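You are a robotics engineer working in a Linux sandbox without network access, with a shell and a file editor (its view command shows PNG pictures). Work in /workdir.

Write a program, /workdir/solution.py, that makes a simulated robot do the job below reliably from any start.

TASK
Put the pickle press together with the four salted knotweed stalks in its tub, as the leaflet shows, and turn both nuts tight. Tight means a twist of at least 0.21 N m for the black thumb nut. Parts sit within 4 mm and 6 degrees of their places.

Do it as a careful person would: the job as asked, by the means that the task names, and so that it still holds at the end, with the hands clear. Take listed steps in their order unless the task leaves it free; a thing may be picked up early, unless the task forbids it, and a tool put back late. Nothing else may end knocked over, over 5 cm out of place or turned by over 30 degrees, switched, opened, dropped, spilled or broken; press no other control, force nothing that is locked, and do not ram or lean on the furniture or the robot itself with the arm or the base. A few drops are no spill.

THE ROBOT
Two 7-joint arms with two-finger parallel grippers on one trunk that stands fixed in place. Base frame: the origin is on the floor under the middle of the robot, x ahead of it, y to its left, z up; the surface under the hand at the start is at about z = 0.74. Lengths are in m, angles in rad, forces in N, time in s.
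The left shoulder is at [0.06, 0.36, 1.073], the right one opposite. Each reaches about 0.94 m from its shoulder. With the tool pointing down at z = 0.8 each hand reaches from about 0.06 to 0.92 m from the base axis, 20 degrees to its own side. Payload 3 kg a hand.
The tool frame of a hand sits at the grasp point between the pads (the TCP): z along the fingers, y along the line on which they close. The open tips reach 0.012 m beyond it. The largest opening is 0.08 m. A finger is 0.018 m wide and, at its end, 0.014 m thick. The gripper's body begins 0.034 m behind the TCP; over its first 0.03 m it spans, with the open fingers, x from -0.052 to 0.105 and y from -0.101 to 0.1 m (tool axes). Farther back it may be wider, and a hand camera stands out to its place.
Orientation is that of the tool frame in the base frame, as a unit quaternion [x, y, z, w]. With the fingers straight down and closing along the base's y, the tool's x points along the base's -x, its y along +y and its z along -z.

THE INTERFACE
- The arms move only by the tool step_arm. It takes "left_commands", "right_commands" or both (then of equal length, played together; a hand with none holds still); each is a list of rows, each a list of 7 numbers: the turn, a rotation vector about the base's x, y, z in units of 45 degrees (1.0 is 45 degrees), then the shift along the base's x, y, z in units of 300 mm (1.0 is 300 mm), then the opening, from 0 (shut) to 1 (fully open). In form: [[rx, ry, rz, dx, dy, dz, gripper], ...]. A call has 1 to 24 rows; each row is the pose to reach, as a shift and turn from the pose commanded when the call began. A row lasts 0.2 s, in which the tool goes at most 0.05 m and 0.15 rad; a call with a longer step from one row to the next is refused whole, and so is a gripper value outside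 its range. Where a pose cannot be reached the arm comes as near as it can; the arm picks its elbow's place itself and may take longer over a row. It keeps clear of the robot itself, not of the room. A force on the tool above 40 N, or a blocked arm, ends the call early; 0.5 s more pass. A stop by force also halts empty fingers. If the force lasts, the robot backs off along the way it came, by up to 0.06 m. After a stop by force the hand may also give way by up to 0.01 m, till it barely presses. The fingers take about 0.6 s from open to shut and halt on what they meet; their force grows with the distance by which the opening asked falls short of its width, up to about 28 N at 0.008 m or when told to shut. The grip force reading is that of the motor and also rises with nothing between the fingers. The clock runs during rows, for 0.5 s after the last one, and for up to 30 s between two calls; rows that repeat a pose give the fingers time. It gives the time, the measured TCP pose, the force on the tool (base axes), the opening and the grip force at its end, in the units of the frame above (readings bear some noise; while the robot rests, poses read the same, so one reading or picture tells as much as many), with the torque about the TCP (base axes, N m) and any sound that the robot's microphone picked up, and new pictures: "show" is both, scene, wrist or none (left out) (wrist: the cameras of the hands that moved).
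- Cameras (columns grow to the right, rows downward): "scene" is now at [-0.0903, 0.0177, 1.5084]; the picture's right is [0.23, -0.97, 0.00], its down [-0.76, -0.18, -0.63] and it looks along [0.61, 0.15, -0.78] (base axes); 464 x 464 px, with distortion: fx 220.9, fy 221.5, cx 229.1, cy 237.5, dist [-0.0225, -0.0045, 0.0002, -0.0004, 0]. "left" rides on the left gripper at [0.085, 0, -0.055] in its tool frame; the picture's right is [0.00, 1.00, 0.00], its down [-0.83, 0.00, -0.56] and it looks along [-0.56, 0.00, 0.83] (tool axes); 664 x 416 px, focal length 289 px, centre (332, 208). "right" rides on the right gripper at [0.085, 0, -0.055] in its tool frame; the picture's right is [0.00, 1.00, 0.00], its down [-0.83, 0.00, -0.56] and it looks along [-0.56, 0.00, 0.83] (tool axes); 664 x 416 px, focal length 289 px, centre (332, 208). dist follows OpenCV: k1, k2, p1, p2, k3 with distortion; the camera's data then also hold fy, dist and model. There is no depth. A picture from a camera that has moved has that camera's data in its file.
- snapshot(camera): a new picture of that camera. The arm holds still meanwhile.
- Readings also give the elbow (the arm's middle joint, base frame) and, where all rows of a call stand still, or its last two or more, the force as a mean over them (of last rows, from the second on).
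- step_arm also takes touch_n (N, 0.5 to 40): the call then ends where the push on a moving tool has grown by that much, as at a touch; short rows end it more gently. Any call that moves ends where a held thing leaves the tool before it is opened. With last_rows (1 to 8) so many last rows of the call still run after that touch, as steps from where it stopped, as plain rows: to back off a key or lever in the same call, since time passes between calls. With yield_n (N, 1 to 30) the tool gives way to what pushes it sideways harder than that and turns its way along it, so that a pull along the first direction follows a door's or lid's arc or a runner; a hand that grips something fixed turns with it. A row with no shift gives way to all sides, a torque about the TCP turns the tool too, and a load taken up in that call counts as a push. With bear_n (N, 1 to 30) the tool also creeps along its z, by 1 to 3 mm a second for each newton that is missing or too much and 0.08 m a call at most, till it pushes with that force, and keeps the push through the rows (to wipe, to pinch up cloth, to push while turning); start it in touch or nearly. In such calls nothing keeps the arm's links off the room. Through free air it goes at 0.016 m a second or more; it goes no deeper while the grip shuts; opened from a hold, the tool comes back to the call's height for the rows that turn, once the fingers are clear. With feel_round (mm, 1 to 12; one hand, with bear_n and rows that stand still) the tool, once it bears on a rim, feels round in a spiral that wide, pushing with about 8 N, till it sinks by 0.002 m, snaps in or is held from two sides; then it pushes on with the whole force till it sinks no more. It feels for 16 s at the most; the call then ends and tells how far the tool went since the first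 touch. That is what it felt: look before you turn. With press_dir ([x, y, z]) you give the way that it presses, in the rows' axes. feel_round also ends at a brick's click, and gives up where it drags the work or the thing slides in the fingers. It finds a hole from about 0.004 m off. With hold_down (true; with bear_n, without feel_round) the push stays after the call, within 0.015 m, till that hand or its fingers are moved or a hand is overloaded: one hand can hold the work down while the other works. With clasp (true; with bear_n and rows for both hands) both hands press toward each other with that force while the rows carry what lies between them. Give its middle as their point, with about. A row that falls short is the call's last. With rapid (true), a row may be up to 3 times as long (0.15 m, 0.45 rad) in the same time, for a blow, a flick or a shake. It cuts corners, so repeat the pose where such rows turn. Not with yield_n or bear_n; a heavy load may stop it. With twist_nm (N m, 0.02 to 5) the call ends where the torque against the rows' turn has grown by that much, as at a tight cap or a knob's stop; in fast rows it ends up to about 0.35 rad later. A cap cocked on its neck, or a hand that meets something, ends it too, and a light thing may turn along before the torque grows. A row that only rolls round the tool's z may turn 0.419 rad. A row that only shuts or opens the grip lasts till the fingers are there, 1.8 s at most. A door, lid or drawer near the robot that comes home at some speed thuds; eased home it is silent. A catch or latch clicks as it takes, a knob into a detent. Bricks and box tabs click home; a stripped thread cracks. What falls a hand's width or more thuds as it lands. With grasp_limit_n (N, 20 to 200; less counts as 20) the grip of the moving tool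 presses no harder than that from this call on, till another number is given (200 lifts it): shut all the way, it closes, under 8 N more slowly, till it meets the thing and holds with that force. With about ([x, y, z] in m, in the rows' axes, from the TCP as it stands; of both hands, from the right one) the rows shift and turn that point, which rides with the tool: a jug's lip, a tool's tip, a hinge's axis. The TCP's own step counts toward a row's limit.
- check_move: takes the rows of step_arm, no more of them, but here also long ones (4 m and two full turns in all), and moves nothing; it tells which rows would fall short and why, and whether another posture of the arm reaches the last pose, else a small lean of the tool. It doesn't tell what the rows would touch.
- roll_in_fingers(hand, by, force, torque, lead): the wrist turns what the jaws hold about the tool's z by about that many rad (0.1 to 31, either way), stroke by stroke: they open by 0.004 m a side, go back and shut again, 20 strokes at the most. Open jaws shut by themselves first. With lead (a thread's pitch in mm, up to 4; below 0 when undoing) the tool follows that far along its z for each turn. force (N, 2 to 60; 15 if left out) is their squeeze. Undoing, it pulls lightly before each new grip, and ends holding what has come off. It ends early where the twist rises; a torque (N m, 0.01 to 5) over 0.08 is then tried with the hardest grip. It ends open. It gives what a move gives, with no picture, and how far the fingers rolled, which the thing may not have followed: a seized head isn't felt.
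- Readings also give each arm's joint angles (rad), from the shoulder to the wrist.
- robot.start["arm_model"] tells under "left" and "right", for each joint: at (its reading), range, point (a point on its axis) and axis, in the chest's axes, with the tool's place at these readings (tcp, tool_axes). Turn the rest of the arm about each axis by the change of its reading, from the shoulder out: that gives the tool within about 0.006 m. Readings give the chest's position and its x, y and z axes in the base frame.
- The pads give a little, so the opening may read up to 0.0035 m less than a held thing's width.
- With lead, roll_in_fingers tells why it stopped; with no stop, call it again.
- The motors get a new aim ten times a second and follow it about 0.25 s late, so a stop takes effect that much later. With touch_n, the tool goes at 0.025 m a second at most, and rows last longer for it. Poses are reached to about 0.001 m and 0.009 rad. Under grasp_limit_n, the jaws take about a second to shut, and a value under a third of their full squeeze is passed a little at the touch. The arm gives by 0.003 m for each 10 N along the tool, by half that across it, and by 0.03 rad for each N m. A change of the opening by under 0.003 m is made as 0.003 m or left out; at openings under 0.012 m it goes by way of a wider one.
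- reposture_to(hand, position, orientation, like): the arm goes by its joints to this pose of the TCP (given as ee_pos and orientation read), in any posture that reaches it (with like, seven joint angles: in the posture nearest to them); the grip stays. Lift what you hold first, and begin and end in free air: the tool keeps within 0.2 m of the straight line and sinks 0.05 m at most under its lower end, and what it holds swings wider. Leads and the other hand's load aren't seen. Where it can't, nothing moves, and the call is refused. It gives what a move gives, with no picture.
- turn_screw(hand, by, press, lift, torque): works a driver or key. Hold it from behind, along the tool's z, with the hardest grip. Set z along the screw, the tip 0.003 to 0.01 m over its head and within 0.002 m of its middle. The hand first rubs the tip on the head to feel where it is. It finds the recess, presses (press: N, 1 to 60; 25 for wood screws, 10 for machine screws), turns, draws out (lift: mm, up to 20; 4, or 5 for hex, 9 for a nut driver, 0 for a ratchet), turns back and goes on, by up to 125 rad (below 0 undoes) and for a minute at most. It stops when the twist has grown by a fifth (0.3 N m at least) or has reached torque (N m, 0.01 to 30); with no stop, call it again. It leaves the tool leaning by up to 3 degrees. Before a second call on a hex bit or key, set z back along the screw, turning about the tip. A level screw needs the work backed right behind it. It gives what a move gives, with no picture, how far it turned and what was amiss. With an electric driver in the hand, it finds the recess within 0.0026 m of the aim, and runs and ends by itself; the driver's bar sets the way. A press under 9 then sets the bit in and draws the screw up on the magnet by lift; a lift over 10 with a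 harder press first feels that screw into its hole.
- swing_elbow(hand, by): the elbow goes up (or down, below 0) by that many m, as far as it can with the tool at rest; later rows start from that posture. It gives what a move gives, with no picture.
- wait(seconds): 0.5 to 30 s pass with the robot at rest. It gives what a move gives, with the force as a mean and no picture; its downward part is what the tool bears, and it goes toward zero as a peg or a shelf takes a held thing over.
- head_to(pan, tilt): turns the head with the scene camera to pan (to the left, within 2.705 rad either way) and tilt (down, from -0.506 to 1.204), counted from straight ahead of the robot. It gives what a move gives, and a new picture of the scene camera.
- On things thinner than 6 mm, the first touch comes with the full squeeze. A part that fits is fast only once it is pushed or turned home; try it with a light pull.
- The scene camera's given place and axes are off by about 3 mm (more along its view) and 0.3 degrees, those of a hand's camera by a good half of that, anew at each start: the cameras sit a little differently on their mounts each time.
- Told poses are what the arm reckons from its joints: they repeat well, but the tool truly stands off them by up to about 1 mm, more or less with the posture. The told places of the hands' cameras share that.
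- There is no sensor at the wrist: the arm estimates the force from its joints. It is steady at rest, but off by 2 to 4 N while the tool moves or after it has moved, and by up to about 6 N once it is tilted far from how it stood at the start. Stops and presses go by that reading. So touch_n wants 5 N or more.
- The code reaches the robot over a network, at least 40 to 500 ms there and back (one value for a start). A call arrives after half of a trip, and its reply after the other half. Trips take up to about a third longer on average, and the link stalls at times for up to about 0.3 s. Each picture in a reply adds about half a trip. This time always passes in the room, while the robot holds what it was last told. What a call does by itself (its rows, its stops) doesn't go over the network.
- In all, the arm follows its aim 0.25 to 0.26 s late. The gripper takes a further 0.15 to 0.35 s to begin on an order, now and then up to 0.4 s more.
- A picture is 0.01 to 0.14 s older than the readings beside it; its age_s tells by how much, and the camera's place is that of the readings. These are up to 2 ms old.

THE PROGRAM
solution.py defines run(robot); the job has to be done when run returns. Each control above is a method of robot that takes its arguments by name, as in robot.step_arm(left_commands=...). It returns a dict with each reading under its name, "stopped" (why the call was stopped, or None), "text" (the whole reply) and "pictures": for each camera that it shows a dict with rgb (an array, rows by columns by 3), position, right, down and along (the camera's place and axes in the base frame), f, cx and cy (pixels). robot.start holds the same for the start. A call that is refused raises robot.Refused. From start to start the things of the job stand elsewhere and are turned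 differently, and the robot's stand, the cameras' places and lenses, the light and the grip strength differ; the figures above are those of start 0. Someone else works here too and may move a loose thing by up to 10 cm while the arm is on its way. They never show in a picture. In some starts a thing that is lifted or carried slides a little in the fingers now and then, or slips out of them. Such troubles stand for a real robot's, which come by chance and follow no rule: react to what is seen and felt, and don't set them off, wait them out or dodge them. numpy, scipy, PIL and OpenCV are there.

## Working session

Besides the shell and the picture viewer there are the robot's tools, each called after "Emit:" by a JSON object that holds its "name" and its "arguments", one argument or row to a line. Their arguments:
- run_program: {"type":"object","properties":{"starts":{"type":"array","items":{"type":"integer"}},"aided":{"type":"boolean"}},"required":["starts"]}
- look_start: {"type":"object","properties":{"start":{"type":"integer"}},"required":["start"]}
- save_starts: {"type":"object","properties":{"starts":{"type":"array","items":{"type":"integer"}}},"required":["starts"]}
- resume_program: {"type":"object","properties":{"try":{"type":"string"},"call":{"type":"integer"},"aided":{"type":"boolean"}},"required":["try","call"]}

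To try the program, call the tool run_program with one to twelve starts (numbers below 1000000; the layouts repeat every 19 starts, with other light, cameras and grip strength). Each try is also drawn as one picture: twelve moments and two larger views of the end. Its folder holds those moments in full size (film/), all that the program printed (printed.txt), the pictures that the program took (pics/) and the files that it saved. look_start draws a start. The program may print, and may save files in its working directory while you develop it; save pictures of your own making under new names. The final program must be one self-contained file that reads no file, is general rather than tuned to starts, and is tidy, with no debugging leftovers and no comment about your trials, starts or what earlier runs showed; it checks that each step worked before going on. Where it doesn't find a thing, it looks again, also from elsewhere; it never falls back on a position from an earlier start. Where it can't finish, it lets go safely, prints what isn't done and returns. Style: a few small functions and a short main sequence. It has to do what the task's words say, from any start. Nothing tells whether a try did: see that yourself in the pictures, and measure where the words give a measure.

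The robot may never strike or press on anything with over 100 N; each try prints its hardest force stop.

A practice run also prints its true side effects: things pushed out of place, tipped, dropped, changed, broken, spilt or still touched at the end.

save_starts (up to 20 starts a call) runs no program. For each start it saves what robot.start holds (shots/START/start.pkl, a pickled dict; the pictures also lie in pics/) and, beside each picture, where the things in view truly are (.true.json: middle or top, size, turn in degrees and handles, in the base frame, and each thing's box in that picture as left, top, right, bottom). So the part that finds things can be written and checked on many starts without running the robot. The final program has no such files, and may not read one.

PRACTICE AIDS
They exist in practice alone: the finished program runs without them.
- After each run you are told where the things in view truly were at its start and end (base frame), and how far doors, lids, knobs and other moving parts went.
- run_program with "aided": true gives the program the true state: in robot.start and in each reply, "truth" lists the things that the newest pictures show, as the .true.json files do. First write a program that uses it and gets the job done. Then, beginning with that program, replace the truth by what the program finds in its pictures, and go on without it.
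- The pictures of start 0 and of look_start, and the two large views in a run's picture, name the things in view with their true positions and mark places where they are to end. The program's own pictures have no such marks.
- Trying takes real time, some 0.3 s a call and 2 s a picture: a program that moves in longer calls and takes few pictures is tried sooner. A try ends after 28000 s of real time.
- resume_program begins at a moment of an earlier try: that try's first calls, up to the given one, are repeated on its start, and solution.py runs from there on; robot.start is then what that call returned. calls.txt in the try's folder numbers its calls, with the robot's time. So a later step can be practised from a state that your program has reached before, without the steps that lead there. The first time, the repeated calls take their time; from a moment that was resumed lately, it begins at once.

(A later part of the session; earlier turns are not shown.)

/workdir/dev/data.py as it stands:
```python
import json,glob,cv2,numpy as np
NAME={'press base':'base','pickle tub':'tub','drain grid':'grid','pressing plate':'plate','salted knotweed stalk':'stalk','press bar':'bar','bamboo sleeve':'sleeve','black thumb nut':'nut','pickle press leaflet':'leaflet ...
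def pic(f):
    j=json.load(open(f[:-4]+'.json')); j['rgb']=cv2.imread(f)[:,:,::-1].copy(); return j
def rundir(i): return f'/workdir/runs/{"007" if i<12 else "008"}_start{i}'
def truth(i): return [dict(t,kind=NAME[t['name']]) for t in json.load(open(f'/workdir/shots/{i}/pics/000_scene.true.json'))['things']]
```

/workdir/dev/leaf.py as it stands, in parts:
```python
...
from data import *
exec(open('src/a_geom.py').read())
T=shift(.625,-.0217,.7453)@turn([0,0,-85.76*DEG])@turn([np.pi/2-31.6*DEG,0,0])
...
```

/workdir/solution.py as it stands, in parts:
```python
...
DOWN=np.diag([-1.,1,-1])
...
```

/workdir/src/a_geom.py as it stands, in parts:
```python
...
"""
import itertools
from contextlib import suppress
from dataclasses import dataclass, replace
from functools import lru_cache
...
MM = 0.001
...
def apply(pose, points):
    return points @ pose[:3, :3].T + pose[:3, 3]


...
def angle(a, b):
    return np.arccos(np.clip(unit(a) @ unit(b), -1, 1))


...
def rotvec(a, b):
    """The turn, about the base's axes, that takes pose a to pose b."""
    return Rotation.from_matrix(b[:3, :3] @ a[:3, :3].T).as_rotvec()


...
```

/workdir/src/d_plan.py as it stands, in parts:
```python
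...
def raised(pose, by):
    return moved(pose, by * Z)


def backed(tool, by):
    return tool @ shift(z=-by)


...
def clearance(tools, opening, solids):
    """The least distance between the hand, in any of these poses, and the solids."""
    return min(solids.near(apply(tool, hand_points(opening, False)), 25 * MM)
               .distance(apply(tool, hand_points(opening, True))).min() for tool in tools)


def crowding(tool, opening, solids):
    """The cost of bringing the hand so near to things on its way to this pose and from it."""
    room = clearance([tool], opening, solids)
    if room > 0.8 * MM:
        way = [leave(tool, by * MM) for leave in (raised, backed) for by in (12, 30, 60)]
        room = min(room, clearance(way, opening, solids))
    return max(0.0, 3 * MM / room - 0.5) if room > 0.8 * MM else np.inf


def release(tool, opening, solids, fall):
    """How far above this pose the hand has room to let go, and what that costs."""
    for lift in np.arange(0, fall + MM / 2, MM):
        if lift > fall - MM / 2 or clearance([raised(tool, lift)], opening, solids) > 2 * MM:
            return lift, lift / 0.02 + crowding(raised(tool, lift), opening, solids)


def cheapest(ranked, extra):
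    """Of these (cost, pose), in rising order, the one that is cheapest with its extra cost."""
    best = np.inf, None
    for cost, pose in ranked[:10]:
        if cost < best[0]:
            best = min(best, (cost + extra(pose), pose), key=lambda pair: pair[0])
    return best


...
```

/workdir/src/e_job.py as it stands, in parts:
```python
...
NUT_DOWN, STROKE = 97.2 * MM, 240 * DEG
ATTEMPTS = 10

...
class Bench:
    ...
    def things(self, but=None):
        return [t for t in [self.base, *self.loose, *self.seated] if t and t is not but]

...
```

```bash
cd /workdir; python3 - <<'E'
s=open('src/d_plan.py').read()
a=s.index('    for lift in np.arange(0, fall'); b=s.index('def cheapest')
s=s[:a]+'''    lifts = np.arange(0, fall + MM / 4, MM / 2)
    lift = lifts[bisect(lifts[:-1], False, key=lambda by: clearance([raised(tool, by)], opening, solids) > 2 * MM)]
    return lift, lift / 0.03 + crowding(raised(tool, lift), opening, solids)


'''+s[b:]
s=s.replace('''        way = [leave(tool, by * MM) for leave in (raised, backed) for by in (12, 30, 60)]
''','''        way = [raised(tool, 12 * MM), raised(tool, 40 * MM), backed(tool, 25 * MM), backed(tool, 60 * MM)]
''')
open('src/d_plan.py','w').write(s)
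s=open('src/a_geom.py').read()
s=s.replace("import itertools\n","import itertools\nfrom bisect import bisect\n")
open('src/a_geom.py','w').write(s)
E
(python3 dev/t_plan.py 0 1 2 3 4 5 6 7 8 9 > /tmp/p1.txt & python3 dev/t_plan.py 10 11 12 13 14 15 16 17 18 > /tmp/p2.txt; wait); cat /tmp/p1.txt /tmp/p2.txt
```

```text
0 9s tubLg0:0.2 griLg0:1.5 staLg0:2.3 staLg0:2.4 staLg0:2.4 staLg0:2.4 plaLg0:0.1 sleRg0:0.9 VIA-sleRg7:8.2(42,48) sleLg0:0.9 barRg0:0.7 nutRg0:0.1 nutRg0:0.2
1 9s tubLg0:0.2 griLg2:2.5(13,12) staLg0:2.4 staLg0:2.4 staLg0:2.4 staLg0:2.4 plaLg0:0.2 sleRg0:0.9 sleRg0:1.0 barRg10:0.9 nutRg0:0.1 nutLg0:0.3
2 8s tubLg0:0.3 griLg2:2.6(12,12) staLg0:2.4 staLg0:2.4 staLg0:2.5 staRg0:2.5 plaRg0:0.5 sleRg0:0.9 sleRg0:0.9 barRg0:0.5 nutRg0:0.1 nutLg6:3.7(26,25)
3 8s tubLg0:0.3 griRg5:3.3 staLg0:2.4 staLg0:2.5 staLg0:2.5 staLg0:4.0(30,0) plaRg0:0.4 sleRg0:0.9 sleRg0:1.0 barRg0:0.4 nutRg0:0.1 nutLg0:0.2
4 8s tubLg0:0.4 griRg0:2.6 staLg0:2.5 staLg0:2.5 staRg0:2.6 staLg0:2.6 plaRg0:0.3 sleRg0:0.9 sleRg0:0.9 barRg0:0.3 nutRg0:0.2 nutLg0:0.5
5 8s tubLg0:0.3 griLg0:2.0(6,0) staLg0:2.5 staLg0:2.5 staLg0:2.5 staLg0:2.6 plaRg0:0.4 sleRg0:0.9 sleRg0:1.0 barRg0:0.5 nutRg0:0.1 nutLg0:0.2
6 9s tubLg0:0.2 griLg0:1.6 staLg0:2.5 staLg0:2.6 staLg0:2.8 staRg1:4.4(31,0) plaLg0:0.1 sleRg0:0.9 sleRg0:0.9 barRg0:0.4 nutLg0:0.2 nutRg0:0.2
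7 9s tubLg0:0.2 griLg0:1.5 staLg0:2.4 staLg0:2.4 staLg0:2.4 staLg14:6.0(12,12) plaLg0:0.1 sleRg0:0.9 sleRg0:0.9 barRg0:0.3 nutRg0:0.1 nutRg0:0.2
8 8s tubLg0:0.2(6,0) griLg0:1.4 staLg0:2.5 staLg0:2.6 staLg0:2.5 staLg0:2.6 plaLg0:0.3 sleRg0:0.9 sleRg0:1.0 barRg0:0.4 nutRg0:0.1 nutLg0:0.1
9 9s tubLg0:0.3 griLg0:1.7 staLg0:2.5 staLg1:3.7(15,0) staLg0:2.6 staLg2:5.1(0,15) plaLg0:0.3 sleRg0:0.9 sleRg0:1.0 barRg0:0.4 nutRg0:0.1 nutLg0:0.1
10 11s tubLg0:0.3(6,0) griLg0:2.2(5,0) staRg0:2.4 staRg0:2.4 staRg0:2.5 stalk NONE plaRg0:0.3 sleRg0:0.9 sleeve NONE barRg0:0.3 nutRg0:0.1 nutRg2:0.8(12,12)
11 8s tubLg0:0.3(3,0) griLg0:1.7 staLg0:2.3 staLg0:2.3 staLg0:2.8(7,0) stalk NONE plaLg0:0.3 sleRg0:0.9 sleRg1:1.1(12,12) barRg0:0.3 nutRg0:0.1 nutRg0:0.4
12 8s tubLg0:0.3 griLg2:2.6(12,12) staLg0:2.5 staLg0:2.5 staLg0:2.5 staLg0:2.8(15,0) plaRg0:0.3 sleRg0:0.9 sleRg0:1.0 barRg0:0.5 nutRg0:0.1 nutLg0:0.6(4,0)
13 8s tubLg0:0.3 griLg2:2.4(12,12) staLg0:2.5 staLg0:2.5 staLg0:2.5 staLg0:2.5 plaRg0:0.3 sleRg0:0.9 sleRg0:1.0 barRg0:0.4 nutRg0:0.2 nutRg0:0.3
14 10s tubLg5:1.4 griLg0:1.9 staLg0:2.6 staLg0:2.7 staLg0:3.4(15,0) staRg1:4.1 plaRg0:0.4 sleRg0:0.9 VIA-sleRg7:8.1(42,48) sleLg0:0.9 barRg0:0.4 nutRg0:0.1 nutRg0:0.2
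15 8s tubLg0:0.3(8,0) griLg0:1.7 staLg0:2.4 staLg0:2.4 staLg0:2.5 staLg0:2.5 plaRg0:0.2 sleRg0:0.9 sleRg0:1.0 barRg0:0.4 nutRg0:0.3 nutRg0:0.5
16 8s tubLg0:0.4 griLg0:1.5 staLg0:2.5 staLg0:2.5 staLg0:2.7 staRg0:4.3(30,0) plaRg0:0.3 sleRg0:0.9 sleRg0:0.9 barRg0:0.4 nutRg0:0.0 nutRg0:0.1
17 9s tubLg0:0.3(5,0) griLg0:1.6 staLg0:2.5 staLg0:2.8(11,0) staLg1:3.7 staRg0:4.9(30,0) plaRg0:0.3 sleRg0:0.9 sleRg0:0.9 barRg0:0.5 nutRg0:0.1 nutRg0:0.1
18 8s tubLg5:0.6 griLg0:1.7(5,0) staLg0:2.5 staLg0:2.5 staLg0:2.9(15,0) staLg0:3.1(15,0) plaLg0:0.2 sleRg0:0.9 sleRg0:1.0 barRg0:0.4 nutLg0:0.1 nutRg0:0.2
```

```bash
cd /workdir; cat > dev/hook.py <<'E'


# ---- DEV HOOKS
import pickle, traceback, time as _time
class _S: n=0; t=0; truth=None; pic=None; recs=[]; log=None; rd={}
def _log(*a):
    if _S.log is None: _S.log=open('log.txt','w',buffering=1)
    print(f'[{_S.n} {_S.t:.0f}s]',*a,file=_S.log)
class _Proxy:
    def __init__(s,r): s._r=r; s.start=r.start; s.Refused=r.Refused
    def __getattr__(s,k):
        def f(**kw):
            _S.n+=1; r=getattr(s._r,k)(**kw); _S.t=r.get('t',_S.t)
            if r.get('truth'): _S.truth=r['truth']
            if k=='snapshot': _S.pic=f"{_S.n:03d}_{kw['camera']}"
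            if k=='check_move' and 'fall short' in r['text']: _log('  check:',r['text'][:230])
            if k=='step_arm':
                h='left' if 'left_commands' in kw else 'right'
                ex={a:b for a,b in r.items() if not a.startswith(('left_','right_','chest','head','pic')) and a not in('t','text','stopped','truth')}
                if ex or (r['stopped'] and 'as much as was asked' not in r['stopped']) or 'twist_nm' in kw or 'feel_round' in kw: _log('  step',{a:b for a,b in kw.items() if 'commands' not in a},(r['stopped'] or '')[:70],ex or '','T',r[h+'_wrist_torque'][2],'F',r[h+'_wrist_force'],'w',r[h+'_gripper_width'],'q7',r[h+'_joint angles'][6],'z',r[h+'_ee_pos'][2])
            return r
        return f
_NAME={'press base':'base','pickle tub':'tub','drain grid':'grid','pressing plate':'plate','salted knotweed stalk':'stalk','press bar':'bar','bamboo sleeve':'sleeve','black thumb nut':'nut'}
_CZ=dict(base=58,plate=17.6,bar=7.9,grid=9.5,tub=22.5,stalk=0,sleeve=0,nut=8.5)
def _err(model,pose):
    T=[t for t in _S.truth or [] if _NAME.get(t['name'])==model.name]
    if not T: return ''
    c=apply(pose,_CZ[model.name]*MM*Z); t=min(T,key=lambda t:np.linalg.norm(c-t['centre']))
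    return f"err{((c-t['centre'])*1e3).round(1)} yaw{t['yaw']:.0f}"
def _d(a,b): return f"d{((b[:3,3]-a[:3,3])*1e3).round(1)} r{(rotvec(a,b)/DEG).round(1)}"
def _wrap(name,after=None,before=None,owner=None):
    f=getattr(owner,name) if owner else globals()[name]
    def g(*a,**k):
        s=before(*a,**k) if before else None
        r=f(*a,**k)
        if after: after(r,s,*a,**k)
        return r
    if owner: setattr(owner,name,g)
    else: globals()[name]=g
np.set_printoptions(suppress=True,linewidth=200)
def _fit_after(r,s,thing,views,others):
    if len(views)==1 and thing.model is not PADS:
        _S.recs.append(dict(n=_S.n,pic=_S.pic,model=thing.model.name,pose=thing.pose,spread=thing.spread,others=[(o.pose,o.half,o.round) for o in others],mount=inv(views[0].tool)@views[0].pose,width=_S.width,out=r.pose,match=r.match,truth=_S.truth))
_wrap('fit',_fit_after)
_wrap('look',before=lambda arm:setattr(_S,'width',arm.width),owner=Arm)
_wrap('refit',lambda r,s,b,t,*a:_log(f' refit {t.model.name} m{r.match:.2f}',_d(t.pose,r.pose),_err(t.model,r.pose)),owner=Bench)
_wrap('check_hold',lambda r,s,arm,v:_log(' hold',' '.join(f"m{x['match']:.2f}" for x in _S.recs[-2:]),_d(v.tool@s,v.tool@arm.held.pose),_err(arm.held.model,v.tool@arm.held.pose)) if arm.held else None,lambda arm,v:arm.held.pose)
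_wrap('pick',lambda r,s,b,p:_log(' picked',r,p.arm.width),lambda b,p:_log(f"PICK {p.thing.model.name} {p.arm.side} at {p.start[:3,3].round(3)} g{[i for q in STEPS for i,g in enumerate(q.grips) if g is p.grip]} cost {p.cost:.1f} lean {angle((p.start@p.grip.pose)[:3,2],-Z)/DEG:.0f},{angle((p.goal@p.grip.pose)[:3,2],-Z)/DEG:.0f}"))
_wrap('insert',lambda r,s,arm,tool,lift:_log(' insert',r,f'lift {lift*1e3:.1f} from',s,'to',_d(tool,arm.pose)),lambda arm,tool,lift:_d(tool,arm.pose))
_wrap('identify',lambda r,s,b,p,m:_log('identify',r,' '.join(f'{t.model.name[:3]}{t.match:.2f}' for t in b.things())))
_wrap('set_down',before=lambda b,arm,goal,*a:_log('SET DOWN',goal[:3,3].round(3)))
_wrap('tighten',before=lambda b,n:_log('TIGHTEN'))
_wrap('check_nut',lambda r,s,*a:_log(f' nut height {r*1e3:.2f}'))
_wrap('roll',lambda r,s,arm,by,*a,**k:_log(f' rolled {(arm.yaw(arm.pose)-s)/DEG:.0f} of {by/DEG:.0f}') if k else None,lambda arm,*a,**k:arm.yaw(arm.pose),owner=Arm)
_wrap('__init__',before=lambda s,m:_log('TROUBLE',m),owner=Trouble)
_run=run
def run(robot):
    try: _run(_Proxy(robot))
    except Exception: _log(traceback.format_exc()); print('CRASH',traceback.format_exc()[-300:])
    finally: _log('END'); pickle.dump(_S.recs,open('recs.pkl','wb'))
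E
cat > dev/build.py <<'E'
import glob,sys
def source(upto='z'): return ''.join(open(f).read() for f in sorted(glob.glob('/workdir/src/*.py')) if f.split('/')[-1][0]<=upto)
if __name__=='__main__':
    s=source(); print(len(s.split('\n')),'lines')
    if 'final' not in sys.argv: s+=open('/workdir/dev/hook.py').read()
    for f in sys.argv[1:]:
        if f.endswith('.py'): s+=open(f).read()
    compile(s,'s','exec'); open('/workdir/solution.py','w').write(s)
E
python3 dev/build.py; sed -i 's/^ATTEMPTS = 10/ATTEMPTS = 3/' solution.py; python3 -c "
import solution"
```

```text
1296 lines
```

Emit:
{"name": "run_program", "arguments": {
  "starts": [0,1],
  "aided": true
}}

```text
start 0: the program ran to its end; ended at 908 s after 538 calls; force stops 0; side effects: none; picture: runs/009_start0/film.png
truly, at the start (base frame, m): press base middle [0.461, -0.004, 0.798], turned -5.0 degrees; pickle tub middle [0.489, 0.353, 0.771], turned -88.0 degrees; drain grid middle [0.359, 0.35, 0.758], turned -88.0 degrees; pressing plate middle [0.346, 0.179, 0.767], turned 163.0 degrees; salted knotweed stalk middle [0.442, 0.202, 0.757], turned -88.0 degrees; salted knotweed stalk middle [0.47, 0.203, 0.757], turned -88.0 degrees; salted knotweed stalk middle [0.537, 0.135, 0.757], turned -147.0 degrees; salted knotweed stalk middle [0.6, 0.258, 0.748], turned 93.0 degrees; press bar middle [0.465, -0.259, 0.757], turned -5.0 degrees; bamboo sleeve middle [0.511, -0.113, 0.75], turned 10.0 degrees; bamboo sleeve middle [0.456, -0.171, 0.78], turned -70.0 degrees; black thumb nut middle [0.405, -0.18, 0.757], turned 90.0 degrees; black thumb nut middle [0.291, -0.043, 0.748], turned -18.0 degrees; pickle press leaflet middle [0.721, -0.014, 0.873], turned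 -86.0 degrees; pickling board middle [0.427, 0.277, 0.749], turned -88.0 degrees; fittings board middle [0.435, -0.21, 0.753], turned -90.0 degrees
truly, at the end (base frame, m): press base middle [0.455, 0.0, 0.798], turned -6.0 degrees; pickle tub middle [0.455, 0.001, 0.782], turned -5.0 degrees; drain grid middle [0.453, 0.0, 0.773], turned 175.0 degrees; pressing plate middle [0.455, 0.001, 0.803], turned 174.0 degrees; salted knotweed stalk middle [0.413, 0.005, 0.776], turned -95.0 degrees; salted knotweed stalk middle [0.491, -0.003, 0.776], turned -95.0 degrees; salted knotweed stalk middle [0.467, -0.001, 0.776], turned 85.0 degrees; press bar middle [0.456, 0.0, 0.829], turned -6.0 degrees; bamboo sleeve middle [0.373, 0.009, 0.791], turned 122.0 degrees; bamboo sleeve middle [0.537, -0.008, 0.791], turned -44.0 degrees; black thumb nut middle [0.538, -0.008, 0.846], turned 59.0 degrees; black thumb nut middle [0.373, 0.008, 0.846], turned -47.0 degrees; fittings board middle [0.435, -0.21, 0.753], turned -90.0 degrees; pickling board middle [0.427, 0.277, 0.749], turned -88.0 degrees
Taking stock again: no sleeve can be taken.
Taking stock again: no sleeve can be taken.
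The press is put together and both nuts are tight.

start 1: the program ran to its end; ended at 619 s after 465 calls; force stops 0; side effects: none; picture: runs/009_start1/film.png
truly, at the start (base frame, m): press base middle [0.366, -0.033, 0.798], turned 160.0 degrees; pickle tub middle [0.445, 0.315, 0.771], turned -88.0 degrees; drain grid middle [0.292, 0.309, 0.758], turned -111.0 degrees; pressing plate middle [0.292, 0.138, 0.767], turned 15.0 degrees; salted knotweed stalk middle [0.4, 0.163, 0.757], turned -88.0 degrees; salted knotweed stalk middle [0.542, 0.024, 0.748], turned 64.0 degrees; salted knotweed stalk middle [0.456, 0.165, 0.757], turned -88.0 degrees; salted knotweed stalk middle [0.596, 0.204, 0.749], turned 94.0 degrees; press bar middle [0.385, -0.295, 0.757], turned 0.0 degrees; bamboo sleeve middle [0.536, -0.146, 0.771], turned -143.0 degrees; bamboo sleeve middle [0.43, -0.242, 0.78], turned -118.0 degrees; black thumb nut middle [0.376, -0.245, 0.757], turned 107.0 degrees; black thumb nut middle [0.241, -0.231, 0.748], turned -179.0 degrees; pickling board middle [0.384, 0.237, 0.749], turned -88.0 degrees; pickle press leaflet middle [0.702, -0.01, 0.873], turned -94.0 degrees; fittings board middle [0.385, -0.26, 0.753], turned -90.0 degrees
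truly, at the end (base frame, m): press base middle [0.368, -0.035, 0.798], turned 159.0 degrees; pickle tub middle [0.367, -0.035, 0.782], turned -21.0 degrees; drain grid middle [0.368, -0.036, 0.773], turned 159.0 degrees; pressing plate middle [0.368, -0.035, 0.803], turned -21.0 degrees; salted knotweed stalk middle [0.405, -0.049, 0.776], turned -111.0 degrees; press bar middle [0.367, -0.034, 0.829], turned 159.0 degrees; bamboo sleeve middle [0.29, -0.005, 0.791], turned -118.0 degrees; bamboo sleeve middle [0.444, -0.065, 0.791], turned -105.0 degrees; black thumb nut middle [0.29, -0.005, 0.846], turned 43.0 degrees; black thumb nut middle [0.445, -0.065, 0.846], turned 113.0 degrees; fittings board middle [0.385, -0.26, 0.753], turned -90.0 degrees
The press is put together and both nuts are tight.
```

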